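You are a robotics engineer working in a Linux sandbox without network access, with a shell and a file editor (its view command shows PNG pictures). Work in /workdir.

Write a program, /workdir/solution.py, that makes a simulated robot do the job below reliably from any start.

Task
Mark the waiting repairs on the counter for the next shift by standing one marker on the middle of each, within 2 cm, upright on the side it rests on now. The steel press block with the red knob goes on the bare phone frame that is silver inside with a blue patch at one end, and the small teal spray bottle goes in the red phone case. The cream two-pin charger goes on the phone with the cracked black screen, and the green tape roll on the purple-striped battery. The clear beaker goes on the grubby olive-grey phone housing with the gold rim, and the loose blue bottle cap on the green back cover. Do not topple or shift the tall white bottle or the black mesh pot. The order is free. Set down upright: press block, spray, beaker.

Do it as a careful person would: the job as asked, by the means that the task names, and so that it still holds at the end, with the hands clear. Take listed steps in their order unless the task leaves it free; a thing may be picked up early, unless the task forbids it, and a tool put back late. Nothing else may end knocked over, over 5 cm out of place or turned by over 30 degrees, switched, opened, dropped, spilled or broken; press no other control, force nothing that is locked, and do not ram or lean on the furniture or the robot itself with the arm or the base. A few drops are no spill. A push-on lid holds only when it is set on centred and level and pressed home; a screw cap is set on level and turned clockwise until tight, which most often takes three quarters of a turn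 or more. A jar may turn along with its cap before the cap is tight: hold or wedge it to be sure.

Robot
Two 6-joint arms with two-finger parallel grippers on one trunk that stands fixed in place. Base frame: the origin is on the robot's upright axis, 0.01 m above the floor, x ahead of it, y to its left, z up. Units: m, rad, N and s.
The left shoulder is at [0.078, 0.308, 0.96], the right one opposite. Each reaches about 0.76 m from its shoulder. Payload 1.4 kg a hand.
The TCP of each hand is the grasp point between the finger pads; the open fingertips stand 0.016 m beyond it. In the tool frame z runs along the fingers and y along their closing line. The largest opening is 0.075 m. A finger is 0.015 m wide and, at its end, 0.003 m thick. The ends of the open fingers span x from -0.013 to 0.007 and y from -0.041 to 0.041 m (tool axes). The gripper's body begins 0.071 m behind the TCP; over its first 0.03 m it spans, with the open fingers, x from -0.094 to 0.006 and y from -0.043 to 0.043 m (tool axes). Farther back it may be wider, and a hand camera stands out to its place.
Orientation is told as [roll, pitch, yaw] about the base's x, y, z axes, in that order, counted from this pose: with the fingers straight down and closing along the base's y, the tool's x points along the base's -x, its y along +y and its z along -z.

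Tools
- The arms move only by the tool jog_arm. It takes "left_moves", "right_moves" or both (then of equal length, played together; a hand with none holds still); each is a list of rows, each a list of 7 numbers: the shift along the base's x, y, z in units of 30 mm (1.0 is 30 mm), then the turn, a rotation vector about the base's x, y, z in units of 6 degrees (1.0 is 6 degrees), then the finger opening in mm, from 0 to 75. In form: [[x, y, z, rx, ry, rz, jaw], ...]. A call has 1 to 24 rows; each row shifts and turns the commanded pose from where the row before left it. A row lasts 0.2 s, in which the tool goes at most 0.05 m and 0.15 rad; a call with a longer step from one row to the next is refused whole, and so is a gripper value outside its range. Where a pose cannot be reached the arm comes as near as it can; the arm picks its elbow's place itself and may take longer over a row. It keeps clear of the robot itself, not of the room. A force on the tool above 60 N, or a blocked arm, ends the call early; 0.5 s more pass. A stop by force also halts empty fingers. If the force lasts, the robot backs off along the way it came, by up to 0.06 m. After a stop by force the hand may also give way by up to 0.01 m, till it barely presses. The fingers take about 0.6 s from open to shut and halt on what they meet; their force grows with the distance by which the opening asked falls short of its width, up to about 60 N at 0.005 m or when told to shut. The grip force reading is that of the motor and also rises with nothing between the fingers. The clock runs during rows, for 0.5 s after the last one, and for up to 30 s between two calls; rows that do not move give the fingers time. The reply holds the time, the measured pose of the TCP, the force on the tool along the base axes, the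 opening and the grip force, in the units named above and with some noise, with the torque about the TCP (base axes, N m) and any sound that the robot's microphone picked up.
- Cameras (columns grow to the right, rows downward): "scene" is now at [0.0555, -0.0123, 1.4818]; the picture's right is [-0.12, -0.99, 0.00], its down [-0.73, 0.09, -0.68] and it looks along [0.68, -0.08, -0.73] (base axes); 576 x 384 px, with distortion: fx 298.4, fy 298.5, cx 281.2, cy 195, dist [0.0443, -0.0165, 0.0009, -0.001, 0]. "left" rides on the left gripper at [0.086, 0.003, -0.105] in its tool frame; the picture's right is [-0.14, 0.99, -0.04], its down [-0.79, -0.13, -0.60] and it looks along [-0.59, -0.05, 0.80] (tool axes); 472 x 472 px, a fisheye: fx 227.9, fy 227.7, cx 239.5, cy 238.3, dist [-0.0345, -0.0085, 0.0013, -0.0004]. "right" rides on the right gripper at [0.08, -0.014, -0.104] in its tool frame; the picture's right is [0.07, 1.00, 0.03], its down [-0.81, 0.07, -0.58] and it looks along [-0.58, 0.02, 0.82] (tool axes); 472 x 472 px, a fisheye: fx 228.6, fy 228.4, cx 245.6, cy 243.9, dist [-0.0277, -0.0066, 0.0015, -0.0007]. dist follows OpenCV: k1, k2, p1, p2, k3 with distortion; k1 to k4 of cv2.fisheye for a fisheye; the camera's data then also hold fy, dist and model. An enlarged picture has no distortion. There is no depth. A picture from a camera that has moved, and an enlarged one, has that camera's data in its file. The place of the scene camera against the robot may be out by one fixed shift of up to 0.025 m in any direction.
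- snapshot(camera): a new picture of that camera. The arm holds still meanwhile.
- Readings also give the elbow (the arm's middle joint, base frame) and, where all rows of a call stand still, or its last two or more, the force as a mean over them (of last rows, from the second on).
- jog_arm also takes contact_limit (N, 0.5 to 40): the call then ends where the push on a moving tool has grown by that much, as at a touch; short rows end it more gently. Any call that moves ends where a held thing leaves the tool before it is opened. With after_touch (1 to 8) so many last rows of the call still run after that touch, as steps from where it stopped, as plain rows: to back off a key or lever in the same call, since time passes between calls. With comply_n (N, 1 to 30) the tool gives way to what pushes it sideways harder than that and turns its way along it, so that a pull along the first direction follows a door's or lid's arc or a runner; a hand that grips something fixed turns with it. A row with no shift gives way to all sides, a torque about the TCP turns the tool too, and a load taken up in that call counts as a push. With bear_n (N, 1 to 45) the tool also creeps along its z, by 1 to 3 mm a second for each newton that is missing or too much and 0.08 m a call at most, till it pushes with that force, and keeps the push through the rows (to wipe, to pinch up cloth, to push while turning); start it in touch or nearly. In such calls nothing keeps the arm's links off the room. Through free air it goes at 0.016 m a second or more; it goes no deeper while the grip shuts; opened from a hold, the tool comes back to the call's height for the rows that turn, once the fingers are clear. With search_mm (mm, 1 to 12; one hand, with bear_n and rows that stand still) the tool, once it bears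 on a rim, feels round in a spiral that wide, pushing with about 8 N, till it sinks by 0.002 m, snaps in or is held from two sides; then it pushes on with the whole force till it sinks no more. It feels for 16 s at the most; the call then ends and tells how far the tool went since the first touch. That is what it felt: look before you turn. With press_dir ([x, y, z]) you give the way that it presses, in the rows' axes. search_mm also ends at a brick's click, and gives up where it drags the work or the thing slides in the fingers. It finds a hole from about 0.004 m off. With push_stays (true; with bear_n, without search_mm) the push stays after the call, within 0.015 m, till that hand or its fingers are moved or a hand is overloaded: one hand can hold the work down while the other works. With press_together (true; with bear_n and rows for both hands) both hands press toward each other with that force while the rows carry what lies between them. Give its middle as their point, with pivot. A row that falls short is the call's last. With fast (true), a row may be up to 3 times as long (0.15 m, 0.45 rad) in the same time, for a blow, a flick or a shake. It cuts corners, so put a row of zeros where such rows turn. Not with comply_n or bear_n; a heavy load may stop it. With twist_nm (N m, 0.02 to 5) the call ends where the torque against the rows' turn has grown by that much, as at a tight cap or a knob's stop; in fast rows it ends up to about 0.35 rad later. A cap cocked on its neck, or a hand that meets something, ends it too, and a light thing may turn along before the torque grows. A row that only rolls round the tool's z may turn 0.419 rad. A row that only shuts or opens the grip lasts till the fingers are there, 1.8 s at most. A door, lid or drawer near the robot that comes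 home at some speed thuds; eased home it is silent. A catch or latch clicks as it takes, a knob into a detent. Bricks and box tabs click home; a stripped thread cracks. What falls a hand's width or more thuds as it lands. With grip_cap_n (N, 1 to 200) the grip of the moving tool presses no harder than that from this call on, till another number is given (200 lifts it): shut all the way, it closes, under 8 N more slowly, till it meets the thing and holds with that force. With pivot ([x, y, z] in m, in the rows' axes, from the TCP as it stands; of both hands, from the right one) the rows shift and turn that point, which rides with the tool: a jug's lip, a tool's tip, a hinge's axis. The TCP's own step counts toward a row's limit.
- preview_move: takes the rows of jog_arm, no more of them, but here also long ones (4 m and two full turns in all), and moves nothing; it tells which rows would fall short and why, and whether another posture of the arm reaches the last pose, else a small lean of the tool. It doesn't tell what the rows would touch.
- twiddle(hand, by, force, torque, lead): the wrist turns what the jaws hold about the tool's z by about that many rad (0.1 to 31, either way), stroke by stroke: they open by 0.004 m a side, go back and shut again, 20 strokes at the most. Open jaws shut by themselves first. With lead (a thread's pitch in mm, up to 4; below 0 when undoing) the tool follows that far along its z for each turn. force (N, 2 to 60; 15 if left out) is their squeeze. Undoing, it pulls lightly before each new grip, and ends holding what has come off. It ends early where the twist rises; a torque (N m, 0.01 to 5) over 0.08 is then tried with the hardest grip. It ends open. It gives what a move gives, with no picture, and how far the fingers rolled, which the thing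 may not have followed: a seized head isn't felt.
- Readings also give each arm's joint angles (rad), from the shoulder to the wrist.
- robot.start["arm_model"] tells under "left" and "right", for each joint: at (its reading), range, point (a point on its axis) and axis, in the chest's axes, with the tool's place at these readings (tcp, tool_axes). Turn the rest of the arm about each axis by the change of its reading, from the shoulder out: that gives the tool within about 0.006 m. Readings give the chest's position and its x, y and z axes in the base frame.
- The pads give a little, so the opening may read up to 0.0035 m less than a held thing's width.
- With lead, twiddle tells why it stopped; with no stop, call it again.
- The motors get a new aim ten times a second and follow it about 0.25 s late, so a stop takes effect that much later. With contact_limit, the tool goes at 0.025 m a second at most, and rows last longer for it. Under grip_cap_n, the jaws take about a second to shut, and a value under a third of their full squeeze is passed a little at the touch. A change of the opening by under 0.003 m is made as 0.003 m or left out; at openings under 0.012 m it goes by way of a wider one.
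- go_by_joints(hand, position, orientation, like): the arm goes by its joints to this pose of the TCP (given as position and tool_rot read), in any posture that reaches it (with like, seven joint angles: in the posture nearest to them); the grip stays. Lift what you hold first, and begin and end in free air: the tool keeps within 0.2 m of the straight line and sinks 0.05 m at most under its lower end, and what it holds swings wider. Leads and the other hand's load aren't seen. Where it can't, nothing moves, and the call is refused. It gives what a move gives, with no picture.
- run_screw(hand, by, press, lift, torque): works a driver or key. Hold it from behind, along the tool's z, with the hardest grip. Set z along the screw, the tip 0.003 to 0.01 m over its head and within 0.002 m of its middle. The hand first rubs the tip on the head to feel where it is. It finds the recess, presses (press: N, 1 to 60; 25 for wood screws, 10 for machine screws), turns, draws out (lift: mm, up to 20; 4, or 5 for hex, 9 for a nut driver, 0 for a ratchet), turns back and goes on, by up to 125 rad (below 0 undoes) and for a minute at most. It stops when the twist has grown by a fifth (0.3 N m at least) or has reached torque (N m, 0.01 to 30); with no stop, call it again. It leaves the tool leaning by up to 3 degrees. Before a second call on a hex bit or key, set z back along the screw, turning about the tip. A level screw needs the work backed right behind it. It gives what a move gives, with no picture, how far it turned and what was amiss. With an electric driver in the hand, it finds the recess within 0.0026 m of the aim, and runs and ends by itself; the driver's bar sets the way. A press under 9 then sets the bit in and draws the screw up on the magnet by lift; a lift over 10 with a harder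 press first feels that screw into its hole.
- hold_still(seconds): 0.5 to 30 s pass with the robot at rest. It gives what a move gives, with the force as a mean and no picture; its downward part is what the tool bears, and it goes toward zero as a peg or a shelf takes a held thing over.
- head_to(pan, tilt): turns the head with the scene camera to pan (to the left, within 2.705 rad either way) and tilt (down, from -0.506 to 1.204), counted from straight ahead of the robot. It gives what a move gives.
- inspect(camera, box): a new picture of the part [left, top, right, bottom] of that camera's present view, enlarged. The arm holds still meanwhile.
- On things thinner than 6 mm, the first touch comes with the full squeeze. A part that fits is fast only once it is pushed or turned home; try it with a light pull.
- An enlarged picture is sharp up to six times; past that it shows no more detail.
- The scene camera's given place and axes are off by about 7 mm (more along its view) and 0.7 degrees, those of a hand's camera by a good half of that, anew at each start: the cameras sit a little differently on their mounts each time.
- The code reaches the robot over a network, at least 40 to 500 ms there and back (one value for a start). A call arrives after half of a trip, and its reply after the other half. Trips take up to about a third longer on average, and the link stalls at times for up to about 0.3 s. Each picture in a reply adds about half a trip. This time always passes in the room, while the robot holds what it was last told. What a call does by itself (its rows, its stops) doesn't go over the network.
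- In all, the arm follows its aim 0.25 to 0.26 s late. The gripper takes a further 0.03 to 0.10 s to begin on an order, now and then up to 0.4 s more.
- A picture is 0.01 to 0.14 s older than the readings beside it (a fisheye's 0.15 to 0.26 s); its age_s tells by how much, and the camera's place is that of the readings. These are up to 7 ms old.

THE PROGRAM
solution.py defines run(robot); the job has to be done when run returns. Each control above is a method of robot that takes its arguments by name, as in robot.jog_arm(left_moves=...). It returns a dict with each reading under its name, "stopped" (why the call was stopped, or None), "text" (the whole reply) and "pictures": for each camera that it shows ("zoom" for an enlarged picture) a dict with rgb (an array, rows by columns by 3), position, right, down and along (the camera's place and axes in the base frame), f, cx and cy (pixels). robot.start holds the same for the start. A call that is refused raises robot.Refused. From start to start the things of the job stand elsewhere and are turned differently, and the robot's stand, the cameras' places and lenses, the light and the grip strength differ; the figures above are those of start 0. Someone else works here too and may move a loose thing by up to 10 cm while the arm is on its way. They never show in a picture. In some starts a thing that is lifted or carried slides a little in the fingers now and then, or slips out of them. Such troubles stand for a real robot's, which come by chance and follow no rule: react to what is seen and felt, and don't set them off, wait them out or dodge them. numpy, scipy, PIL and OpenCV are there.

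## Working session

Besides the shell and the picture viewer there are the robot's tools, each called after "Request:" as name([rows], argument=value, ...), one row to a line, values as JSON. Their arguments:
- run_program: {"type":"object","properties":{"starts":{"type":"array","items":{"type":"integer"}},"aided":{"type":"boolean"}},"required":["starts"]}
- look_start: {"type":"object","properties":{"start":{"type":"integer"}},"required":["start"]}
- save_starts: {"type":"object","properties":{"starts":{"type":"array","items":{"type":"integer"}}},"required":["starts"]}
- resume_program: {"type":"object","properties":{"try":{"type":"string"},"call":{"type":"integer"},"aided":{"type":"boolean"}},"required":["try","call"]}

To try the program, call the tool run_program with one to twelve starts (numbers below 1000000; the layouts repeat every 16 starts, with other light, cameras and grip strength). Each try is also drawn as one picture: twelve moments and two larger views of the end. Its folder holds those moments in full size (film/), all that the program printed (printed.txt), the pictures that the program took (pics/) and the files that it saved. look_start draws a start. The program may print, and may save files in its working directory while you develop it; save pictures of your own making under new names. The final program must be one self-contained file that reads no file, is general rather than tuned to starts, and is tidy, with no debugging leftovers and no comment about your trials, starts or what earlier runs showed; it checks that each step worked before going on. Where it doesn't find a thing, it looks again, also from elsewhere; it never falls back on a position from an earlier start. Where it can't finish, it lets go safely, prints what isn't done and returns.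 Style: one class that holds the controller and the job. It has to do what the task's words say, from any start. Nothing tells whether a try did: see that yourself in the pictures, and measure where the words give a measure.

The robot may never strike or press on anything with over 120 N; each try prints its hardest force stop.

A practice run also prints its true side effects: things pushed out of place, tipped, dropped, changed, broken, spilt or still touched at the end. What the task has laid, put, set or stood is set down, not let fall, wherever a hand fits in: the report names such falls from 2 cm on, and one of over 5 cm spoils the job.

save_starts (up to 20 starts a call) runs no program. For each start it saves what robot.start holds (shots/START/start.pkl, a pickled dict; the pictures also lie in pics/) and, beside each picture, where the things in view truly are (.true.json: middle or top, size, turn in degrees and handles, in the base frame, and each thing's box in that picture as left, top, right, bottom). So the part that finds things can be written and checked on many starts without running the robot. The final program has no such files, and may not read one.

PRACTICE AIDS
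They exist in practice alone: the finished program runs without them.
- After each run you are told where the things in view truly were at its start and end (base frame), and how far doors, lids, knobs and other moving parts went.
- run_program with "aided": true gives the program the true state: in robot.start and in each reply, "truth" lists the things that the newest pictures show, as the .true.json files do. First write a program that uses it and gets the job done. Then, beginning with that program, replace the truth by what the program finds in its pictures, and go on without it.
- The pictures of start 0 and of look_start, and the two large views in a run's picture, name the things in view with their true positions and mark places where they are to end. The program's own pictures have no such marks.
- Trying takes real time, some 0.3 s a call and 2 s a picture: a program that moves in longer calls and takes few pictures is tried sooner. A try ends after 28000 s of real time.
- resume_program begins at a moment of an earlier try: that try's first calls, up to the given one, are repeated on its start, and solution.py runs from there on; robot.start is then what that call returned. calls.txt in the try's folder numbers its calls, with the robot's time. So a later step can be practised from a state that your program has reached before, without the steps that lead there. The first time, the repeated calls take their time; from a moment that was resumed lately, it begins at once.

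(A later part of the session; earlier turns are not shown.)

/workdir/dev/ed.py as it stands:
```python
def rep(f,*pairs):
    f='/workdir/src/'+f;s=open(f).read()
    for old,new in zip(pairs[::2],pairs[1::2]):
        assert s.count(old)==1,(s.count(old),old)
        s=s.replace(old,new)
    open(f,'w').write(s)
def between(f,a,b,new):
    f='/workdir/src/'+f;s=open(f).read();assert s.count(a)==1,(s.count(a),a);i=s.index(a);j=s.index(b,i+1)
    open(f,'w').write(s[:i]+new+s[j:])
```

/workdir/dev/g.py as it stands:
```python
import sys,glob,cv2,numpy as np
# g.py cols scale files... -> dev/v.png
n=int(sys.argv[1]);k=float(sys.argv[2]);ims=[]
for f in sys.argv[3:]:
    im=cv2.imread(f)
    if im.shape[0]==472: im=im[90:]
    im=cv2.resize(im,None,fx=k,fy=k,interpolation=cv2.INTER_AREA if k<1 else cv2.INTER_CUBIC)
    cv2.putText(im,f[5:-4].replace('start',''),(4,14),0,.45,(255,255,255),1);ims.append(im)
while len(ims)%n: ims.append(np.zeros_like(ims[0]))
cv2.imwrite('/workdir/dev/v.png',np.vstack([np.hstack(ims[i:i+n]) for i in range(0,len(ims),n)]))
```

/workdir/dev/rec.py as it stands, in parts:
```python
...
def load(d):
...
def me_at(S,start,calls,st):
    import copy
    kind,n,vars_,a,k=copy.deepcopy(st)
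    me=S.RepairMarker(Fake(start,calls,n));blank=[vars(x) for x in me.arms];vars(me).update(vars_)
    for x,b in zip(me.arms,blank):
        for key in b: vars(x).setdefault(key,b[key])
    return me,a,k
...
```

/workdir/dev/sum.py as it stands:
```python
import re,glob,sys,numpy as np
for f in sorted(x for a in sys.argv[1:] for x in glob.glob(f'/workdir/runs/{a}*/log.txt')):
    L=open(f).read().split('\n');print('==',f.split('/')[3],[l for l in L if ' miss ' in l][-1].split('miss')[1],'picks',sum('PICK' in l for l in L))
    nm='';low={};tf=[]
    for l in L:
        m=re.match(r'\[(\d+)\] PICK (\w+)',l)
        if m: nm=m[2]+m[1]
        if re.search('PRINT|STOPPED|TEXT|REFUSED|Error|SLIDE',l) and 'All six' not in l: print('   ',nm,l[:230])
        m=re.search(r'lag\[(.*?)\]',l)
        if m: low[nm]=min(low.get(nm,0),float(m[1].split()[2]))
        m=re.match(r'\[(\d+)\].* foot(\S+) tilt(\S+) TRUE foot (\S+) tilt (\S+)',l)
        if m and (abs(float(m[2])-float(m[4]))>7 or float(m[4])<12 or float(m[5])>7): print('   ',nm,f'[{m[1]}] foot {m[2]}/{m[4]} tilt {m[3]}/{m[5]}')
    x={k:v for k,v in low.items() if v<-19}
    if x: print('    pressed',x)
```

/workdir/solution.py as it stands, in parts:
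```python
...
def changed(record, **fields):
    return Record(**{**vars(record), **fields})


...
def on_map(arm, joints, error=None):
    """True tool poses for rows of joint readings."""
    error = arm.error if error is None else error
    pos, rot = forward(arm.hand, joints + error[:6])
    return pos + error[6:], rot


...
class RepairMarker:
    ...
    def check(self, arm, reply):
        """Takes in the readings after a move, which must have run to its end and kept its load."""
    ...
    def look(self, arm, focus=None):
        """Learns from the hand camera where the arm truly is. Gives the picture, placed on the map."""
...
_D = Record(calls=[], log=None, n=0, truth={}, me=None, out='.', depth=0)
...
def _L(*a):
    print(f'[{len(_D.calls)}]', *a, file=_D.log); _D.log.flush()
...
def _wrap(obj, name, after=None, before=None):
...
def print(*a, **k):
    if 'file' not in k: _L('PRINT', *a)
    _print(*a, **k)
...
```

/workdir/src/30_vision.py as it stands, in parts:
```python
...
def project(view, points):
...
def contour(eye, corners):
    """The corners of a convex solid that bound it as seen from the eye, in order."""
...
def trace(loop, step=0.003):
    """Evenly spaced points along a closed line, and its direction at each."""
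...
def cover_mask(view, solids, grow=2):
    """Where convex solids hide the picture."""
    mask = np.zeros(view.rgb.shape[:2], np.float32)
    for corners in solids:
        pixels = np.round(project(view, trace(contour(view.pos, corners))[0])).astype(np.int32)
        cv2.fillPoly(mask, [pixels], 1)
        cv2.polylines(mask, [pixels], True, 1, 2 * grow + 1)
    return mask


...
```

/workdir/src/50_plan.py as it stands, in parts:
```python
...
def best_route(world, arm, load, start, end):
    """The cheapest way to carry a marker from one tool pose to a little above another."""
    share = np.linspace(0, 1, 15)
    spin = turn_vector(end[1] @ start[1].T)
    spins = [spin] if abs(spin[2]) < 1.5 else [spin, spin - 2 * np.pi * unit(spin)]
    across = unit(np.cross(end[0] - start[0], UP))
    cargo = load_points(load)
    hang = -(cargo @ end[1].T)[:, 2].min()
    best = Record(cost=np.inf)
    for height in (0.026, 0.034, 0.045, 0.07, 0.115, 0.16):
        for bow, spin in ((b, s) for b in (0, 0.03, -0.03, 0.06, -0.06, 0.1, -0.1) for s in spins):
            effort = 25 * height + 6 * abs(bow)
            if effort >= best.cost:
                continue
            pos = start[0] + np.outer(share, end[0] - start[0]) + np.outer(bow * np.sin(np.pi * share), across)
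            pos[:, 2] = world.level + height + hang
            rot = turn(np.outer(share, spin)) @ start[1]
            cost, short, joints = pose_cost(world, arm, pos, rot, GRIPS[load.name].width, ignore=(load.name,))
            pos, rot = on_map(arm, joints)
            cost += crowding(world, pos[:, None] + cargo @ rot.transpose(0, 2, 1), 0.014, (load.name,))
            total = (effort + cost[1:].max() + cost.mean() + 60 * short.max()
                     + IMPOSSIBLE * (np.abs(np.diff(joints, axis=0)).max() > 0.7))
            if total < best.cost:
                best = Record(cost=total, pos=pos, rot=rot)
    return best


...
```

Request:
run_program(starts=[32,34,35,38,39,40,49,52], aided=true)

```text
start 32: the program ran to its end; ended at 426 s after 265 calls; force stops 0; side effects: none; picture: runs/015_start32/film.png
truly, at the start (base frame, m): display press block middle [0.553, 0.067, 0.815], turned -86.0 degrees; blue phone frame middle [0.637, 0.111, 0.794], turned -3.0 degrees; water bottle cap middle [0.474, -0.28, 0.798], turned -132.0 degrees; phone back cover middle [0.47, -0.368, 0.793], turned -95.0 degrees; insulating tape middle [0.607, -0.419, 0.8], turned 8.0 degrees; purple-striped phone battery middle [0.652, -0.242, 0.793], turned -10.0 degrees; phone charger middle [0.389, -0.275, 0.802], turned -91.0 degrees; cracked phone middle [0.489, -0.055, 0.795], turned -80.0 degrees; screen cleaner spray middle [0.446, 0.016, 0.852], turned 116.0 degrees; phone case middle [0.63, -0.079, 0.795], turned 1.0 degrees; lab beaker middle [0.473, 0.09, 0.838], turned -23.0 degrees; old phone housing middle [0.462, 0.248, 0.794], turned -17.0 degrees; distilled water bottle middle [0.803, -0.157, 0.878], turned -151.0 degrees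; pen pot middle [0.574, 0.345, 0.842], turned 15.0 degrees; spray button middle [0.446, 0.016, 0.925], slid to -0.0 (shut 0.0, open 0.005); phone back cover middle [0.494, -0.183, 0.805], turned 82.0 degrees
truly, at the end (base frame, m): display press block middle [0.645, 0.109, 0.821], turned -72.0 degrees; blue phone frame middle [0.64, 0.11, 0.794], turned -3.0 degrees; water bottle cap middle [0.467, -0.368, 0.804], turned -123.0 degrees; phone back cover middle [0.47, -0.368, 0.793], turned -95.0 degrees; insulating tape middle [0.653, -0.242, 0.805], turned 26.0 degrees; purple-striped phone battery middle [0.652, -0.242, 0.793], turned -10.0 degrees; phone charger middle [0.488, -0.054, 0.811], turned -174.0 degrees; cracked phone middle [0.489, -0.055, 0.795], turned -80.0 degrees; screen cleaner spray middle [0.635, -0.076, 0.853], turned 105.0 degrees; phone case middle [0.63, -0.079, 0.795], turned 1.0 degrees; lab beaker middle [0.462, 0.245, 0.841], turned 14.0 degrees; old phone housing middle [0.463, 0.248, 0.794], turned -18.0 degrees; distilled water bottle middle [0.803, -0.157, 0.878], turned -151.0 degrees; pen pot middle [0.574, 0.345, 0.842], turned 15.0 degrees; square brass spacer middle [0.173, 0.634, 0.793], turned -15.0 degrees; charging board middle [0.158, 0.661, 0.791], turned -35.0 degrees
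truly, parts that move: spray button slides from 0 (shut) to 5 (open) mm: -0 at the start, -0 to -0 on the way, -0 at the end; charger power button slides from 0 (shut) to 3 (open) mm: -0 at the start, -0 to -0 on the way, -0 at the end; drawer lock turns from 0 (shut) to 90 (open) degrees: -0 at the start, -0 to -0 on the way, -0 at the end; top drawer slides from 0 (shut) to 320 (open) mm: 0 at the start, 0 to 0 on the way, 0 at the end; pull-out work tray slides from 0 (shut) to 318 (open) mm: 0 at the start, 0 to 0 on the way, 0 at the end
All six markers stand on their repairs.

start 34: the program ran to its end; ended at 429 s after 267 calls; force stops 0; side effects: none; picture: runs/015_start34/film.png
truly, at the start (base frame, m): display press block middle [0.552, 0.171, 0.83], turned -166.0 degrees; blue phone frame middle [0.661, 0.164, 0.809], turned -5.0 degrees; water bottle cap middle [0.502, -0.212, 0.813], turned -97.0 degrees; phone back cover middle [0.497, -0.298, 0.808], turned -87.0 degrees; insulating tape middle [0.641, -0.271, 0.815], turned -112.0 degrees; purple-striped phone battery middle [0.674, -0.167, 0.808], turned -2.0 degrees; phone charger middle [0.434, -0.201, 0.817], turned -110.0 degrees; cracked phone middle [0.506, 0.001, 0.81], turned -97.0 degrees; screen cleaner spray middle [0.474, 0.11, 0.867], turned 6.0 degrees; phone case middle [0.644, -0.014, 0.81], turned -2.0 degrees; lab beaker middle [0.44, 0.188, 0.853], turned 9.0 degrees; old phone housing middle [0.505, 0.368, 0.809], turned -152.0 degrees; distilled water bottle middle [0.836, -0.057, 0.893], turned -111.0 degrees; pen pot middle [0.637, 0.304, 0.857], turned -54.0 degrees; phone back cover middle [0.507, -0.114, 0.82], turned 85.0 degrees; flat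 display box middle [0.511, -0.11, 0.811], turned -94.0 degrees
truly, at the end (base frame, m): display press block middle [0.667, 0.167, 0.838], turned -156.0 degrees; blue phone frame middle [0.662, 0.163, 0.809], turned -5.0 degrees; water bottle cap middle [0.501, -0.297, 0.819], turned -93.0 degrees; phone back cover middle [0.498, -0.298, 0.808], turned -87.0 degrees; insulating tape middle [0.676, -0.168, 0.82], turned -106.0 degrees; purple-striped phone battery middle [0.674, -0.167, 0.808], turned -2.0 degrees; phone charger middle [0.509, 0.004, 0.826], turned -163.0 degrees; cracked phone middle [0.506, 0.001, 0.81], turned -97.0 degrees; screen cleaner spray middle [0.644, -0.012, 0.868], turned -6.0 degrees; phone case middle [0.644, -0.014, 0.81], turned -2.0 degrees; lab beaker middle [0.505, 0.367, 0.856], turned 24.0 degrees; old phone housing middle [0.507, 0.369, 0.809], turned -151.0 degrees; distilled water bottle middle [0.836, -0.057, 0.893], turned -111.0 degrees; pen pot middle [0.637, 0.304, 0.857], turned -54.0 degrees; display flex cable middle [0.217, 0.728, 0.806], turned -92.0 degrees; bubble wrap sheet middle [0.29, 0.757, 0.806], its own corners [[0.191, 0.825, 0.806], [0.188, 0.695, 0.806], [0.388, 0.69, 0.806], [0.391, 0.819, 0.806]], 100% lying open
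truly, parts that move: spray button slides from 0 (shut) to 5 (open) mm: -0 at the start, -0 to -0 on the way, -0 at the end; charger power button slides from 0 (shut) to 3 (open) mm: -0 at the start, -0 to -0 on the way, -0 at the end; top drawer slides from 0 (shut) to 320 (open) mm: 0 at the start, 0 to 0 on the way, 0 at the end; drawer lock turns from 0 (shut) to 90 (open) degrees: -0 at the start, -0 to -0 on the way, -0 at the end; pull-out work tray slides from 0 (shut) to 318 (open) mm: 0 at the start, 0 to 0 on the way, 0 at the end
All six markers stand on their repairs.

start 35: the program ran to its end; ended at 436 s after 262 calls; force stops 0; side effects: none; picture: runs/015_start35/film.png
truly, at the start (base frame, m): display press block middle [0.556, 0.13, 0.835], turned 160.0 degrees; blue phone frame middle [0.672, 0.13, 0.814], turned -7.0 degrees; water bottle cap middle [0.486, -0.243, 0.818], turned -149.0 degrees; phone back cover middle [0.472, -0.328, 0.813], turned -98.0 degrees; insulating tape middle [0.613, -0.323, 0.819], turned 114.0 degrees; purple-striped phone battery middle [0.65, -0.207, 0.812], turned 160.0 degrees; phone charger middle [0.386, -0.268, 0.822], turned -83.0 degrees; cracked phone middle [0.503, -0.028, 0.814], turned -103.0 degrees; screen cleaner spray middle [0.458, 0.065, 0.871], turned -55.0 degrees; phone case middle [0.647, -0.055, 0.815], turned -6.0 degrees; lab beaker middle [0.462, 0.159, 0.857], turned -87.0 degrees; old phone housing middle [0.533, 0.308, 0.813], turned 100.0 degrees; distilled water bottle middle [0.86, -0.142, 0.897], turned -90.0 degrees; pen pot middle [0.788, 0.321, 0.859], turned 116.0 degrees; phone back cover middle [0.504, -0.145, 0.824], turned 81.0 degrees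; spray button middle [0.458, 0.065, 0.945], slid to -0.0 (shut 0.0, open 0.005)
truly, at the end (base frame, m): display press block middle [0.68, 0.131, 0.841], turned 164.0 degrees; blue phone frame middle [0.672, 0.13, 0.814], turned -7.0 degrees; water bottle cap middle [0.477, -0.327, 0.824], turned -158.0 degrees; phone back cover middle [0.472, -0.328, 0.813], turned -98.0 degrees; insulating tape middle [0.652, -0.206, 0.824], turned 126.0 degrees; purple-striped phone battery middle [0.65, -0.207, 0.812], turned 160.0 degrees; phone charger middle [0.499, -0.027, 0.83], turned -167.0 degrees; cracked phone middle [0.503, -0.028, 0.814], turned -103.0 degrees; screen cleaner spray middle [0.649, -0.056, 0.873], turned -66.0 degrees; phone case middle [0.648, -0.055, 0.815], turned -6.0 degrees; lab beaker middle [0.535, 0.313, 0.862], turned -23.0 degrees; old phone housing middle [0.533, 0.308, 0.813], turned 100.0 degrees; distilled water bottle middle [0.86, -0.142, 0.897], turned -90.0 degrees; pen pot middle [0.788, 0.321, 0.859], turned 116.0 degrees; square brass spacer middle [0.201, 0.678, 0.812], turned -16.0 degrees; crumpled clear wrapper middle [0.174, 0.725, 0.816], its own corners [[0.118, 0.781, 0.818], [0.152, 0.715, 0.836], [0.231, 0.669, 0.816], [0.196, 0.73, 0.837]], 80% lying open
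truly, parts that move: spray button slides from 0 (shut) to 5 (open) mm: -0 at the start, -0 to -0 on the way, -0 at the end; charger power button slides from 0 (shut) to 3 (open) mm: -0 at the start, -0 to -0 on the way, -0 at the end; top drawer slides from 0 (shut) to 320 (open) mm: 0 at the start, 0 to 0 on the way, 0 at the end; drawer lock turns from 0 (shut) to 90 (open) degrees: -0 at the start, -0 to -0 on the way, -0 at the end; pull-out work tray slides from 0 (shut) to 318 (open) mm: 0 at the start, 0 to 0 on the way, 0 at the end
All six markers stand on their repairs.

start 38: the program ran to its end; ended at 538 s after 280 calls; force stops 0; side effects: none; picture: runs/015_start38/film.png
truly, at the start (base frame, m): display press block middle [0.564, 0.169, 0.827], turned 135.0 degrees; blue phone frame middle [0.657, 0.159, 0.806], turned 13.0 degrees; water bottle cap middle [0.498, -0.209, 0.81], turned -64.0 degrees; phone back cover middle [0.512, -0.308, 0.805], turned -90.0 degrees; insulating tape middle [0.653, -0.341, 0.812], turned 153.0 degrees; purple-striped phone battery middle [0.676, -0.172, 0.805], turned 1.0 degrees; phone charger middle [0.439, -0.212, 0.814], turned -79.0 degrees; cracked phone middle [0.519, -0.016, 0.806], turned -95.0 degrees; screen cleaner spray middle [0.492, 0.07, 0.864], turned -88.0 degrees; phone case middle [0.656, -0.027, 0.807], turned -2.0 degrees; lab beaker middle [0.466, 0.156, 0.85], turned -90.0 degrees; old phone housing middle [0.555, 0.382, 0.806], turned -107.0 degrees; distilled water bottle middle [0.853, -0.072, 0.89], turned -96.0 degrees; pen pot middle [0.782, 0.425, 0.85], turned -15.0 degrees; spray button middle [0.492, 0.07, 0.937], slid to -0.0 (shut 0.0, open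 0.005); phone back cover middle [0.518, -0.124, 0.817], turned 84.0 degrees
truly, at the end (base frame, m): display press block middle [0.667, 0.156, 0.833], turned 137.0 degrees; blue phone frame middle [0.657, 0.159, 0.806], turned 13.0 degrees; water bottle cap middle [0.511, -0.308, 0.816], turned -75.0 degrees; phone back cover middle [0.512, -0.308, 0.805], turned -90.0 degrees; insulating tape middle [0.684, -0.171, 0.816], turned 166.0 degrees; purple-striped phone battery middle [0.676, -0.172, 0.805], turned 1.0 degrees; phone charger middle [0.516, -0.015, 0.823], turned -170.0 degrees; cracked phone middle [0.519, -0.016, 0.806], turned -95.0 degrees; screen cleaner spray middle [0.658, -0.028, 0.865], turned -106.0 degrees; phone case middle [0.656, -0.027, 0.807], turned -2.0 degrees; lab beaker middle [0.561, 0.381, 0.853], turned -66.0 degrees; old phone housing middle [0.554, 0.381, 0.806], turned -107.0 degrees; distilled water bottle middle [0.853, -0.072, 0.89], turned -96.0 degrees; pen pot middle [0.782, 0.425, 0.85], turned -15.0 degrees; display flex cable middle [0.252, 0.727, 0.803], turned -93.0 degrees; bubble wrap sheet middle [0.326, 0.753, 0.803], its own corners [[0.23, 0.824, 0.803], [0.222, 0.694, 0.803], [0.422, 0.683, 0.803], [0.429, 0.813, 0.803]], 100% lying open
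truly, parts that move: spray button slides from 0 (shut) to 5 (open) mm: -0 at the start, -0 to -0 on the way, -0 at the end; charger power button slides from 0 (shut) to 3 (open) mm: -0 at the start, -0 to -0 on the way, -0 at the end; drawer lock turns from 0 (shut) to 90 (open) degrees: -0 at the start, -0 to -0 on the way, -0 at the end; pull-out work tray slides from 0 (shut) to 318 (open) mm: 0 at the start, 0 to 0 on the way, 0 at the end
All six markers stand on their repairs.

start 39: the program ran to its end; ended at 444 s after 270 calls; force stops 0; side effects: none; picture: runs/015_start39/film.png
truly, at the start (base frame, m): display press block middle [0.538, 0.243, 0.825], turned 66.0 degrees; blue phone frame middle [0.638, 0.267, 0.804], turned 14.0 degrees; water bottle cap middle [0.536, -0.129, 0.808], turned -62.0 degrees; phone back cover middle [0.551, -0.215, 0.803], turned -80.0 degrees; insulating tape middle [0.7, -0.248, 0.809], turned 155.0 degrees; purple-striped phone battery middle [0.7, -0.061, 0.802], turned 19.0 degrees; phone charger middle [0.463, -0.134, 0.812], turned -93.0 degrees; cracked phone middle [0.518, 0.08, 0.804], turned -92.0 degrees; screen cleaner spray middle [0.479, 0.16, 0.861], turned -118.0 degrees; phone case middle [0.662, 0.082, 0.805], turned 5.0 degrees; lab beaker middle [0.435, 0.225, 0.847], turned 27.0 degrees; old phone housing middle [0.462, 0.464, 0.803], turned -36.0 degrees; distilled water bottle middle [0.805, 0.047, 0.887], turned -2.0 degrees; pen pot middle [0.699, 0.5, 0.848], turned -78.0 degrees; spray button middle [0.479, 0.16, 0.935], slid to -0.0 (shut 0.0, open 0.005); phone back cover middle [0.539, -0.034, 0.814], turned 92.0 degrees
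truly, at the end (base frame, m): display press block middle [0.642, 0.267, 0.832], turned 65.0 degrees; blue phone frame middle [0.638, 0.267, 0.804], turned 14.0 degrees; water bottle cap middle [0.555, -0.214, 0.814], turned -57.0 degrees; phone back cover middle [0.551, -0.215, 0.803], turned -80.0 degrees; insulating tape middle [0.702, -0.06, 0.814], turned 162.0 degrees; purple-striped phone battery middle [0.7, -0.061, 0.802], turned 19.0 degrees; phone charger middle [0.517, 0.077, 0.82], turned -134.0 degrees; cracked phone middle [0.518, 0.08, 0.804], turned -92.0 degrees; screen cleaner spray middle [0.665, 0.078, 0.863], turned -119.0 degrees; phone case middle [0.662, 0.082, 0.805], turned 5.0 degrees; lab beaker middle [0.46, 0.463, 0.85], turned 45.0 degrees; old phone housing middle [0.463, 0.464, 0.803], turned -36.0 degrees; distilled water bottle middle [0.805, 0.047, 0.887], turned -2.0 degrees; pen pot middle [0.699, 0.5, 0.848], turned -78.0 degrees; bubble wrap sheet middle [0.217, 0.804, 0.8], its own corners [[0.111, 0.859, 0.8], [0.123, 0.73, 0.8], [0.322, 0.748, 0.8], [0.31, 0.878, 0.8]], 100% lying open; dusting brush middle [0.468, 0.547, 0.713], turned -149.0 degrees
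truly, parts that move: spray button slides from 0 (shut) to 5 (open) mm: -0 at the start, -0 to -0 on the way, -0 at the end; drawer lock turns from 0 (shut) to 90 (open) degrees: -0 at the start, -0 to -0 on the way, -0 at the end; charger power button slides from 0 (shut) to 3 (open) mm: -0 at the start, -0 to -0 on the way, -0 at the end; top drawer slides from 0 (shut) to 320 (open) mm: 0 at the start, 0 to 0 on the way, 0 at the end; pull-out work tray slides from 0 (shut) to 318 (open) mm: 0 at the start, 0 to 0 on the way, 0 at the end
All six markers stand on their repairs.

start 40: the program ran to its end; ended at 438 s after 289 calls; force stops 0; side effects: none; picture: runs/015_start40/film.png
truly, at the start (base frame, m): display press block middle [0.529, 0.171, 0.823], turned -162.0 degrees; blue phone frame middle [0.629, 0.173, 0.802], turned 12.0 degrees; water bottle cap middle [0.507, -0.21, 0.806], turned -92.0 degrees; phone back cover middle [0.519, -0.296, 0.801], turned -95.0 degrees; insulating tape middle [0.668, -0.295, 0.807], turned 88.0 degrees; purple-striped phone battery middle [0.661, -0.161, 0.8], turned -171.0 degrees; phone charger middle [0.408, -0.226, 0.81], turned -95.0 degrees; cracked phone middle [0.496, -0.004, 0.802], turned -84.0 degrees; screen cleaner spray middle [0.478, 0.068, 0.859], turned 116.0 degrees; phone case middle [0.641, -0.009, 0.803], turned 12.0 degrees; lab beaker middle [0.417, 0.16, 0.845], turned 7.0 degrees; old phone housing middle [0.427, 0.347, 0.801], turned -180.0 degrees; distilled water bottle middle [0.816, -0.033, 0.885], turned -84.0 degrees; pen pot middle [0.673, 0.406, 0.846], turned 9.0 degrees; phone back cover middle [0.515, -0.12, 0.813], turned 92.0 degrees; spray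 button middle [0.478, 0.068, 0.933], slid to -0.0 (shut 0.0, open 0.005)
truly, at the end (base frame, m): display press block middle [0.634, 0.172, 0.828], turned -157.0 degrees; blue phone frame middle [0.631, 0.172, 0.802], turned 12.0 degrees; water bottle cap middle [0.52, -0.296, 0.812], turned -83.0 degrees; phone back cover middle [0.519, -0.297, 0.801], turned -95.0 degrees; insulating tape middle [0.664, -0.16, 0.812], turned 77.0 degrees; purple-striped phone battery middle [0.661, -0.161, 0.8], turned -171.0 degrees; phone charger middle [0.495, -0.004, 0.818], turned -168.0 degrees; cracked phone middle [0.496, -0.004, 0.802], turned -84.0 degrees; screen cleaner spray middle [0.646, -0.007, 0.861], turned 103.0 degrees; phone case middle [0.644, -0.008, 0.803], turned 12.0 degrees; lab beaker middle [0.426, 0.344, 0.848], turned 6.0 degrees; old phone housing middle [0.427, 0.347, 0.801], turned -180.0 degrees; distilled water bottle middle [0.816, -0.033, 0.885], turned -84.0 degrees; pen pot middle [0.673, 0.406, 0.846], turned 9.0 degrees; bubble wrap sheet middle [0.193, 0.718, 0.798], its own corners [[0.087, 0.773, 0.798], [0.1, 0.644, 0.798], [0.299, 0.663, 0.798], [0.286, 0.792, 0.798]], 100% lying open; dusting brush middle [0.444, 0.462, 0.711], turned -149.0 degrees
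truly, parts that move: spray button slides from 0 (shut) to 5 (open) mm: -0 at the start, -0 to -0 on the way, -0 at the end; drawer lock turns from 0 (shut) to 90 (open) degrees: -0 at the start, -0 to -0 on the way, -0 at the end
beaker: something has been moved
All six markers stand on their repairs.

start 49: the program ran to its end; ended at 424 s after 280 calls; force stops 0; side effects: none; picture: runs/015_start49/film.png
truly, at the start (base frame, m): display press block middle [0.616, 0.128, 0.825], turned -103.0 degrees; blue phone frame middle [0.709, 0.13, 0.803], turned 8.0 degrees; water bottle cap middle [0.587, -0.264, 0.808], turned -64.0 degrees; phone back cover middle [0.604, -0.365, 0.803], turned -82.0 degrees; insulating tape middle [0.737, -0.383, 0.809], turned 74.0 degrees; purple-striped phone battery middle [0.761, -0.215, 0.802], turned 0.0 degrees; phone charger middle [0.533, -0.27, 0.812], turned -91.0 degrees; cracked phone middle [0.579, -0.066, 0.804], turned -91.0 degrees; screen cleaner spray middle [0.567, 0.021, 0.861], turned 31.0 degrees; phone case middle [0.722, -0.06, 0.805], turned 5.0 degrees; lab beaker middle [0.523, 0.172, 0.847], turned -115.0 degrees; old phone housing middle [0.541, 0.315, 0.803], turned -96.0 degrees; distilled water bottle middle [0.897, -0.107, 0.887], turned -47.0 degrees; pen pot middle [0.782, 0.349, 0.85], turned 153.0 degrees; square brass spacer middle [0.163, 0.587, 0.802], turned -7.0 degrees; display flex cable middle [0.234, 0.638, 0.8], turned -87.0 degrees
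truly, at the end (base frame, m): display press block middle [0.714, 0.132, 0.83], turned -97.0 degrees; blue phone frame middle [0.711, 0.13, 0.803], turned 7.0 degrees; water bottle cap middle [0.606, -0.365, 0.814], turned -75.0 degrees; phone back cover middle [0.604, -0.365, 0.803], turned -82.0 degrees; insulating tape middle [0.761, -0.217, 0.814], turned 116.0 degrees; purple-striped phone battery middle [0.762, -0.215, 0.802], turned 0.0 degrees; phone charger middle [0.573, -0.07, 0.82], turned -151.0 degrees; cracked phone middle [0.579, -0.066, 0.804], turned -91.0 degrees; screen cleaner spray middle [0.724, -0.06, 0.862], turned 14.0 degrees; phone case middle [0.722, -0.06, 0.805], turned 5.0 degrees; lab beaker middle [0.544, 0.317, 0.85], turned -95.0 degrees; old phone housing middle [0.541, 0.315, 0.803], turned -96.0 degrees; distilled water bottle middle [0.897, -0.107, 0.887], turned -47.0 degrees; pen pot middle [0.782, 0.349, 0.85], turned 153.0 degrees; square brass spacer middle [0.163, 0.587, 0.802], turned -7.0 degrees; charging board middle [0.144, 0.612, 0.801], turned -27.0 degrees
truly, parts that move: spray button slides from 0 (shut) to 5 (open) mm: -0 at the start, -0 to -0 on the way, -0 at the end; charger power button slides from 0 (shut) to 3 (open) mm: -0 at the start, -0 to -0 on the way, -0 at the end; drawer lock turns from 0 (shut) to 90 (open) degrees: -0 at the start, -0 to -0 on the way, -0 at the end; pull-out work tray slides from 0 (shut) to 318 (open) mm: 0 at the start, 0 to 0 on the way, 0 at the end
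All six markers stand on their repairs.

start 52: the program ran to its end; ended at 489 s after 335 calls; force stops 0; side effects: none; picture: runs/015_start52/film.png
truly, at the start (base frame, m): display press block middle [0.573, 0.249, 0.825], turned -67.0 degrees; blue phone frame middle [0.707, 0.247, 0.803], turned 3.0 degrees; water bottle cap middle [0.578, -0.16, 0.808], turned -49.0 degrees; phone back cover middle [0.595, -0.26, 0.803], turned -91.0 degrees; insulating tape middle [0.744, -0.22, 0.809], turned 28.0 degrees; purple-striped phone battery middle [0.738, -0.097, 0.802], turned 6.0 degrees; phone charger middle [0.516, -0.165, 0.812], turned -79.0 degrees; cracked phone middle [0.562, 0.053, 0.804], turned -76.0 degrees; screen cleaner spray middle [0.492, 0.114, 0.861], turned -9.0 degrees; phone case middle [0.708, 0.044, 0.805], turned 5.0 degrees; lab beaker middle [0.493, 0.208, 0.847], turned 86.0 degrees; old phone housing middle [0.489, 0.382, 0.803], turned 43.0 degrees; distilled water bottle middle [0.942, 0.006, 0.887], turned -138.0 degrees; pen pot middle [0.753, 0.481, 0.85], turned -67.0 degrees; square brass spacer middle [0.131, 0.68, 0.802], turned -5.0 degrees; spray button middle [0.492, 0.114, 0.935], slid to -0.0 (shut 0.0, open 0.005)
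truly, at the end (base frame, m): display press block middle [0.707, 0.248, 0.828], turned -82.0 degrees; blue phone frame middle [0.707, 0.247, 0.803], turned 3.0 degrees; water bottle cap middle [0.596, -0.259, 0.814], turned -61.0 degrees; phone back cover middle [0.595, -0.26, 0.803], turned -91.0 degrees; insulating tape middle [0.727, -0.099, 0.814], turned 58.0 degrees; purple-striped phone battery middle [0.738, -0.097, 0.802], turned 6.0 degrees; phone charger middle [0.564, 0.047, 0.82], turned -136.0 degrees; cracked phone middle [0.565, 0.05, 0.804], turned -75.0 degrees; screen cleaner spray middle [0.712, 0.043, 0.862], turned -9.0 degrees; phone case middle [0.708, 0.044, 0.804], turned 5.0 degrees; lab beaker middle [0.489, 0.369, 0.85], turned 102.0 degrees; old phone housing middle [0.485, 0.378, 0.803], turned 45.0 degrees; distilled water bottle middle [0.942, 0.006, 0.887], turned -138.0 degrees; pen pot middle [0.753, 0.481, 0.85], turned -67.0 degrees; bubble wrap sheet middle [0.27, 0.771, 0.8], its own corners [[0.164, 0.827, 0.8], [0.176, 0.697, 0.8], [0.375, 0.714, 0.8], [0.364, 0.844, 0.8]], 100% lying open; dusting brush middle [0.518, 0.512, 0.712], turned -150.0 degrees
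truly, parts that move: spray button slides from 0 (shut) to 5 (open) mm: -0 at the start, -0 to -0 on the way, -0 at the end; drawer lock turns from 0 (shut) to 90 (open) degrees: -0 at the start, -0 to -0 on the way, -0 at the end; charger power button slides from 0 (shut) to 3 (open) mm: -0 at the start, -0 to -0 on the way, -0 at the end; pull-out work tray slides from 0 (shut) to 318 (open) mm: 0 at the start, 0 to 0 on the way, 0 at the end
beaker: something has been moved
tape: the hand camera's picture does not fit the map
tape: the hand camera's picture does not fit the map
All six markers stand on their repairs.
```

```bash
cd /workdir; python dev/sum.py 015
```

```text
== 015_start32  bea4 tap1 cap4 spr5 cha4 blo5 TRUE bea3 tap1 cap3 spr6 cha1 blo5 picks 6
== 015_start34  bea4 tap2 cap3 spr1 cha8 blo8 TRUE bea3 tap2 cap3 spr2 cha4 blo6 picks 6
    spray134 [162] foot 11.7/10 tilt 1.8/2
== 015_start35  bea5 tap3 cap5 spr1 cha3 blo8 TRUE bea5 tap2 cap5 spr1 cha4 blo8 picks 6
    charger176 [198]   SLIDE 4.5
    block220 [242]   SLIDE 6.0
== 015_start38  bea7 tap8 cap2 spr1 cha3 blo10 TRUE bea7 tap8 cap1 spr2 cha3 blo10 picks 6
== 015_start39  bea1 tap2 cap4 spr4 cha2 blo5 TRUE bea3 tap2 cap4 spr5 cha3 blo4 picks 6
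== 015_start40  bea4 tap3 cap1 spr2 cha3 blo2 TRUE bea3 tap3 cap1 spr2 cha1 blo3 picks 7
    beaker15 [22] PRINT beaker: something has been moved
== 015_start49  bea1 tap2 cap1 spr2 cha3 blo4 TRUE bea4 tap2 cap2 spr2 cha7 blo4 picks 6
    spray147 [174] foot 31.7/23 tilt 0.4/1
== 015_start52  bea7 tap11 cap2 spr3 cha2 blo3 TRUE bea10 tap11 cap1 spr4 cha3 blo1 picks 9
    beaker15 [22] PRINT beaker: something has been moved
    tape72 [84] PRINT tape: the hand camera's picture does not fit the map
    tape93 [105] PRINT tape: the hand camera's picture does not fit the map
```

```bash
cd /workdir; cp -r src dev/src_v3; awk '/^\[7[0-9]\]|^\[8[0-5]\]|^\[10[1-6]\]|^\[1[1-5][0-9]\]/' runs/015_start52/log.txt | grep 'reg\|plan\|load' | cut -c1-180; awk '/DELIVER case/,/WITHDRAW/' runs/015_start34/log.txt | grep -v 'carry' | cut -c1-150 | head -22;  python dev/g.py 3 1.1 runs/015_start52/o07[6-9]_reg_tape.png runs/015_start52/o084_reg_tape.png
```

```text
[72]  plan tape right tilt54 h-12>18 at[ 739.1 -220.4   22. ] open0.075 cost 2.9,2.8,7.0 err[0. 0. 0. 0. 0. 0.][0. 0. 0.]
[75]   reg None d [-7.5  1.7  7.3] [ 0.4 -0.7 -0.9] sd [16.4 15.4 17.9] bat100 bea10 blo85 bot60 box100 cap100 cas91 cha91 cov95 fra100 hou100 pho98 pot75 spr100 tap83
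[75]  plan tape right tilt56 h-12>18 at[ 738.9 -220.4   21.7] open0.075 cost 5.4,3.0,9.7 err[-0.1 -0.7 -0.2  0.2 -0.   0.8][-5.7  1.8  2.4]
[77]   reg tape d [ 2.9 -1.5 -4.1] [-0.6  0.8  0.2] sd [ 7.  17.2 19.2] bat100 bot49 tap87
[77]  plan tape right tilt54 h-12>18 at[ 739.1 -220.4   22. ] open0.075 cost 2.9,2.9,7.1 err[-0.3 -0.8  0.1  0.6  0.1  0.2][-1.3  3.1  1.6]
[79]   reg tape d [-1.8  0.5 -4.3] [0.7 0.1 0. ] sd [4.1 8.2 9.2] bat97 bot32 cov100 tap84
[84]   reg tape d [-0.  0. -0.] [-0. -0. -0.] sd [2.2 4.5 5. ] 
[105]   reg tape d [ 0.5 -1.5 -1. ] [ 0.  -0.   0.1] sd [2.2 4.5 5.1] cov89
[114]  plan tape right tilt54 h-12>18 at[ 739.  -220.5   22. ] open0.075 cost 2.9,4.9,9.0 err[-0.6 -0.2  1.  -0.8  0.8  0.5][-4.2  4.6  6.2]
[117]   reg None d [-3.8 -1.9  2.6] [-0.  -0.6 -0.5] sd [16.4 15.4 18. ] bat100 bea13 blo92 bot63 box100 cap100 cas91 cha93 cov95 fra100 hou100 pho97 pot73 spr100 tap81
[117]  plan tape right tilt56 h-12>18 at[ 738.9 -220.5   21.7] open0.075 cost 5.4,3.3,10.1 err[-0.4 -0.6  0.4 -0.4  0.2  0.6][-7.7  3.9  5.9]
[119]   reg tape d [ 3.2 -0.2 -3.5] [-0.4  0.9  0.3] sd [ 7.  17.2 19.3] bat100 bot49 tap88
[119]  plan tape right tilt54 h-12>18 at[ 739.  -220.5   22. ] open0.075 cost 2.9,2.9,7.2 err[-0.5 -0.7  0.8  0.1  0.4  0.1][-2.2  5.3  5.1]
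[121]   reg tape d [-0.8  0.3 -4.3] [ 0.7 -0.2  0. ] sd [4.1 8.2 9.3] bat97 bot33 cov100 tap86
[126]   reg tape d [-1.  -0.2  0.5] [-0.4 -0.8 -0.3] sd [2.3 4.8 5.4] bat100 bot2 cov90 tap57
[134]   load r at[ 737.5 -220.    49.9] lag[ 3.3 -0.8 11.1] w60.2 g19.1 F[ 9.6  1.9 -1.5] el0.43 foot26.8 tilt0.5 TRUE foot 25 tilt 1
[134]   reg battery d [ 2.2 -0.6  3.6] [0.4 0.1 0.3] sd [2.8 6.  6.8] bat99 bot31 cov100
[136]   load r at[ 732.  -155.6   50.8] lag[1.2 2.9 9.3] w60.2 g18.7 F[ 5.3  1.  -0.7] el0.53 foot27.6 tilt0.8 TRUE foot 22 tilt 1
[136]   reg battery d [-1.1 -2.3 -5. ] [-0.5  0.3 -0.7] sd [3.4 6.8 7.8] bat100 bot64 box61 cas94 cov100
[138]   load r at[ 730.9 -159.4   52.8] lag[0.9 1.3 7.2] w60.2 g18.8 F[ 4.8  1.  -1.1] el0.48 foot29.6 tilt1.4 TRUE foot 30 tilt 1
[138]   reg battery d [-0.4  1.5  1.1] [-0.2 -0.1 -0.1] sd [1.9 3.8 4.3] bat100 bot66 box89 cas96 cov100
[140]   load r at[ 728.2 -103.1   63.6] lag[-1.   1.8 -3.6] w60.2 g19.3 F[-5.1 -2.4  1.1] el0.30 foot40.6 tilt0.5 TRUE foot 40 tilt 1
[140]   reg battery d [ 2.1 -1.2 -2.1] [-0.1 -0.1  0.7] sd [3.6 6.9 8.1] bat100 bot0 box57 cas92 fra32 pot80
[147] DELIVER case
[148]      r at[482.4 114.5  65.2] lag[ 5.9  4.5 21.9] w36.4 g21.2 F[ 0.5  0.8 -3. ] el1.37 foot3.7 tilt3.2
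[148]   settle 0.005
[149]      r at[487.6 118.3  99.6] lag[ 5.5  4.  23.5] w36.4 g21.6 F[ 0.3 -0.6 -3.6] el1.34 foot38.2 tilt0.1
[150]      r at[489.1 120.3  98.7] lag[ 4.7  2.7 15.9] w36.4 g21.4 F[ 4.1  4.  -0.9] el1.36 foot37.4 tilt0.9
[151]      r at[488.9 119.6  97.5] lag[4.  2.  9.2] w36.4 g21.0 F[1.7 2.7 0. ] el1.36 foot36.1 tilt0.7
[152]      r at[488.2 118.4  94.6] lag[4.  2.5 5. ] w36.4 g21.3 F[-0.5 -2.1 -0.3] el1.37 foot33.3 tilt0.5
[153]      r at[487.9 118.6  89.2] lag[4.2 2.7 5.3] w36.4 g21.4 F[-2.5 -3.1 -0.2] el1.36 foot27.8 tilt0.1
[154]   load r at[487.9 118.6  89.2] lag[4.2 2.7 5.3] w36.4 g21.4 F[-2.5 -3.1 -0.2] el1.36 foot27.8 tilt0.1 TRUE foot 29 tilt 0
[154]   reg case d [-4.1  0.2  0.9] [-0.  0.  0.] sd [3.1 3.2 4.4] bea20 bot25 cas99 fra75 hou76 pho93 pot81
[155]      r at[530.8  82.4  90.1] lag[5.2 2.5 6.4] w36.4 g21.5 F[-5.3 -4.1 -1.3] el1.29 foot28.7 tilt0.4
[156]   load r at[530.8  82.4  90.1] lag[5.2 2.5 6.4] w36.4 g21.5 F[-5.3 -4.1 -1.3] el1.29 foot28.7 tilt0.4 TRUE foot 29 tilt 0
[156]   reg case d [ 1.6 -0.4  0.5] [ 0.2 -0.  -0.2] sd [3.5 3.9 5.1] bat77 bea24 blo99 bot23 box93 cas96 fra94 hou76 pho100 pot78 tap100
[157]      r at[584.9  43.6  90.8] lag[3.6 2.3 5.9] w36.4 g21.1 F[-4.4 -3.3 -0.9] el1.13 foot29.4 tilt0.2
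[158]   load r at[584.9  43.6  90.8] lag[3.6 2.3 5.9] w36.4 g21.1 F[-4.4 -3.3 -0.9] el1.13 foot29.4 tilt0.2 TRUE foot 29 tilt 0
[158]   reg case d [ 0.7  0.4 -0.4] [ 0.2  0.2 -0. ] sd [4.  5.1 6.4] bat78 bea9 blo100 bot29 box35 cas95 fra96 hou78 pho86 pot66 tap100
[159]      r at[647.9  28.4  93.8] lag[4.7 1.1 3.5] w36.4 g21.1 F[-5.9 -3.3 -1.3] el0.55 foot32.4 tilt0.2
[160]   load r at[647.9  28.4  93.8] lag[4.7 1.1 3.5] w36.4 g21.1 F[-5.9 -3.3 -1.3] el0.55 foot32.4 tilt0.2 TRUE foot 33 tilt 0
[160]   reg case d [1.8 0.5 0.6] [ 0.2 -0.1 -0.1] sd [ 8.  11.6 14.4] bat90 blo100 bot30 cas99 fra98 pho100 pot61 tap100
[161]      r at[653.1  -4.8  73.2] lag[ 7.3  1.  23.8] w36.4 g20.8 F[ 8.   3.7 -1.1] el0.75 foot11.7 tilt1.8
[162]   load r at[653.1  -4.8  73.2] lag[ 7.3  1.  23.8] w36.4 g20.8 F[ 8.   3.7 -1.1] el0.75 foot11.7 tilt1.8 TRUE foot 10 tilt 2
[162]   reg case d [-0.2 -0.6 -1.1] [-0.   0.1  0. ] sd [3.9 5.7 6.9] bat100 blo92 bot32 box86 cas99 fra91 pho100 pot65 tap100
```

View /workdir/dev/v.png

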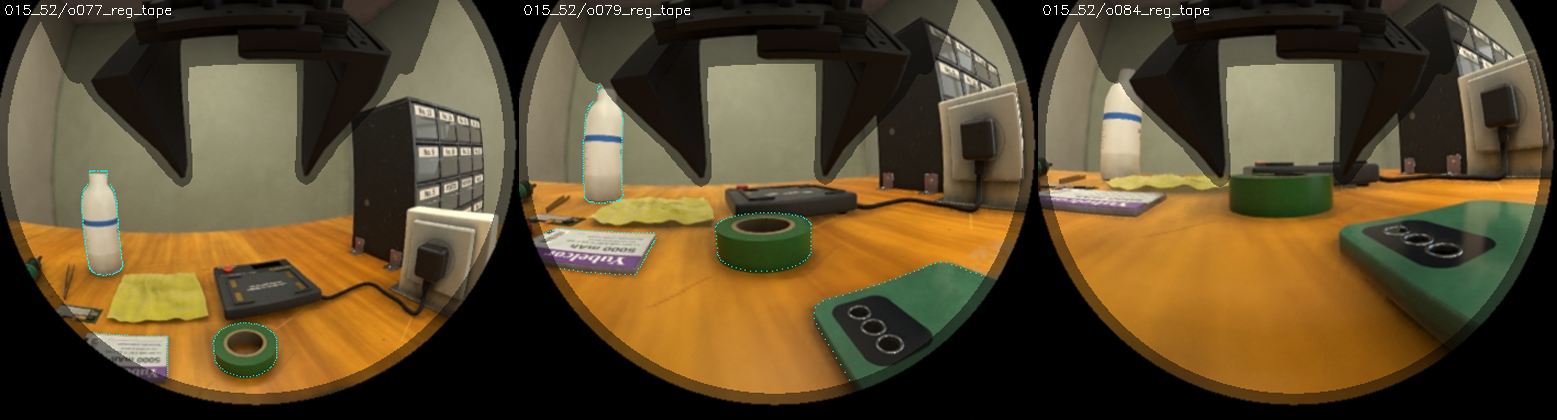

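```bash
cd /workdir/dev && python - <<'E'
from ed import *
rep('30_vision.py','''    for corners in solids:
        pixels = np.round(project(view, trace(contour(view.pos, corners))[0])).astype(np.int32)
        cv2.fillPoly(mask, [pixels], 1)
        cv2.polylines(mask, [pixels], True, 1, 2 * grow + 1)
''','''    for corners in solids:
        if ((corners - view.pos) @ view.axes[2]).max() > 0:
            pixels = np.round(project(view, trace(contour(view.pos, corners))[0])).astype(np.int32)
            cv2.fillPoly(mask, [pixels], 1)
            cv2.polylines(mask, [pixels], True, 1, 2 * grow + 1)
''')
rep('50_plan.py','''    best = Record(cost=np.inf)
''','''    room = 0.014 + np.ptp(on_map(arm, np.array([arm.joints, arm.joints + arm.sag]))[0][:, 2])
    best = Record(cost=np.inf)
''','1), 0.014, (load.name,))','1), room, (load.name,))')
E
cd .. && sh dev/mk.sh d && python - <<'E'
import sys;sys.path.insert(0,'/workdir/dev')
import rec,sol as S
s,c,st,l=rec.load('015_start52')
for x in st:
    if x[0]=='look' and x[1] in (83,104,125):
        me,a,k=rec.me_at(S,s,c,x);print(x[1],me.look(*a,**k).support)
E
cat > dev/faults.py <<'E'

# ---- dev only: injected faults
_F = Record(seen={}, n=0)
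def _b_deliver(me, arm, target=None, spot=None):
    _F.n = 0; _F.target = target
    if target: _F.seen[target] = _F.seen.get(target, 0) + 1
def _a_carry(r, me, arm, spot):
    _F.n += 1
    if r is not None or not _F.target: return
    k = _F.seen[_F.target]
    if k == 1 and _F.n == 2:
        _L('PRINT FAULT drop')
        me.robot.jog_arm(**{arm.hand + '_moves': [[0] * 6 + [min(75, arm.width * 1000 + 12)]] * 3})
        me.check(arm, me.robot.jog_arm(**{arm.hand + '_moves': [[0] * 7] * 4}))
    if k == 2 and _F.n == 1 or k == 1 and _F.n == 3:
        a = np.random.default_rng(len(_D.calls)).uniform(0, 6.28); d = 0.06 * np.array([np.cos(a), np.sin(a), 0])
        _L('PRINT FAULT shift', d * 1e3)
        t = me.world.things[_F.target]; me.world.things[_F.target] = changed(t, pos=t.pos + d)
_wrap(RepairMarker, 'deliver', None, _b_deliver); _wrap(RepairMarker, 'carry', _a_carry)
E
cat dev/faults.py >> solution.py
```

```text
83 {'cover': 0.9019607843137255, 'bottle': 0.008333333333333333, 'battery': 0.92, 'tape': 0.6486486486486487}
104 {'cover': 0.9375, 'bottle': 0.04878048780487805, 'battery': 0.9315068493150684, 'tape': 0.5657894736842105}
125 {'cover': 0.9375, 'bottle': 0.056910569105691054, 'battery': 0.9315068493150684, 'tape': 0.5657894736842105}
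```

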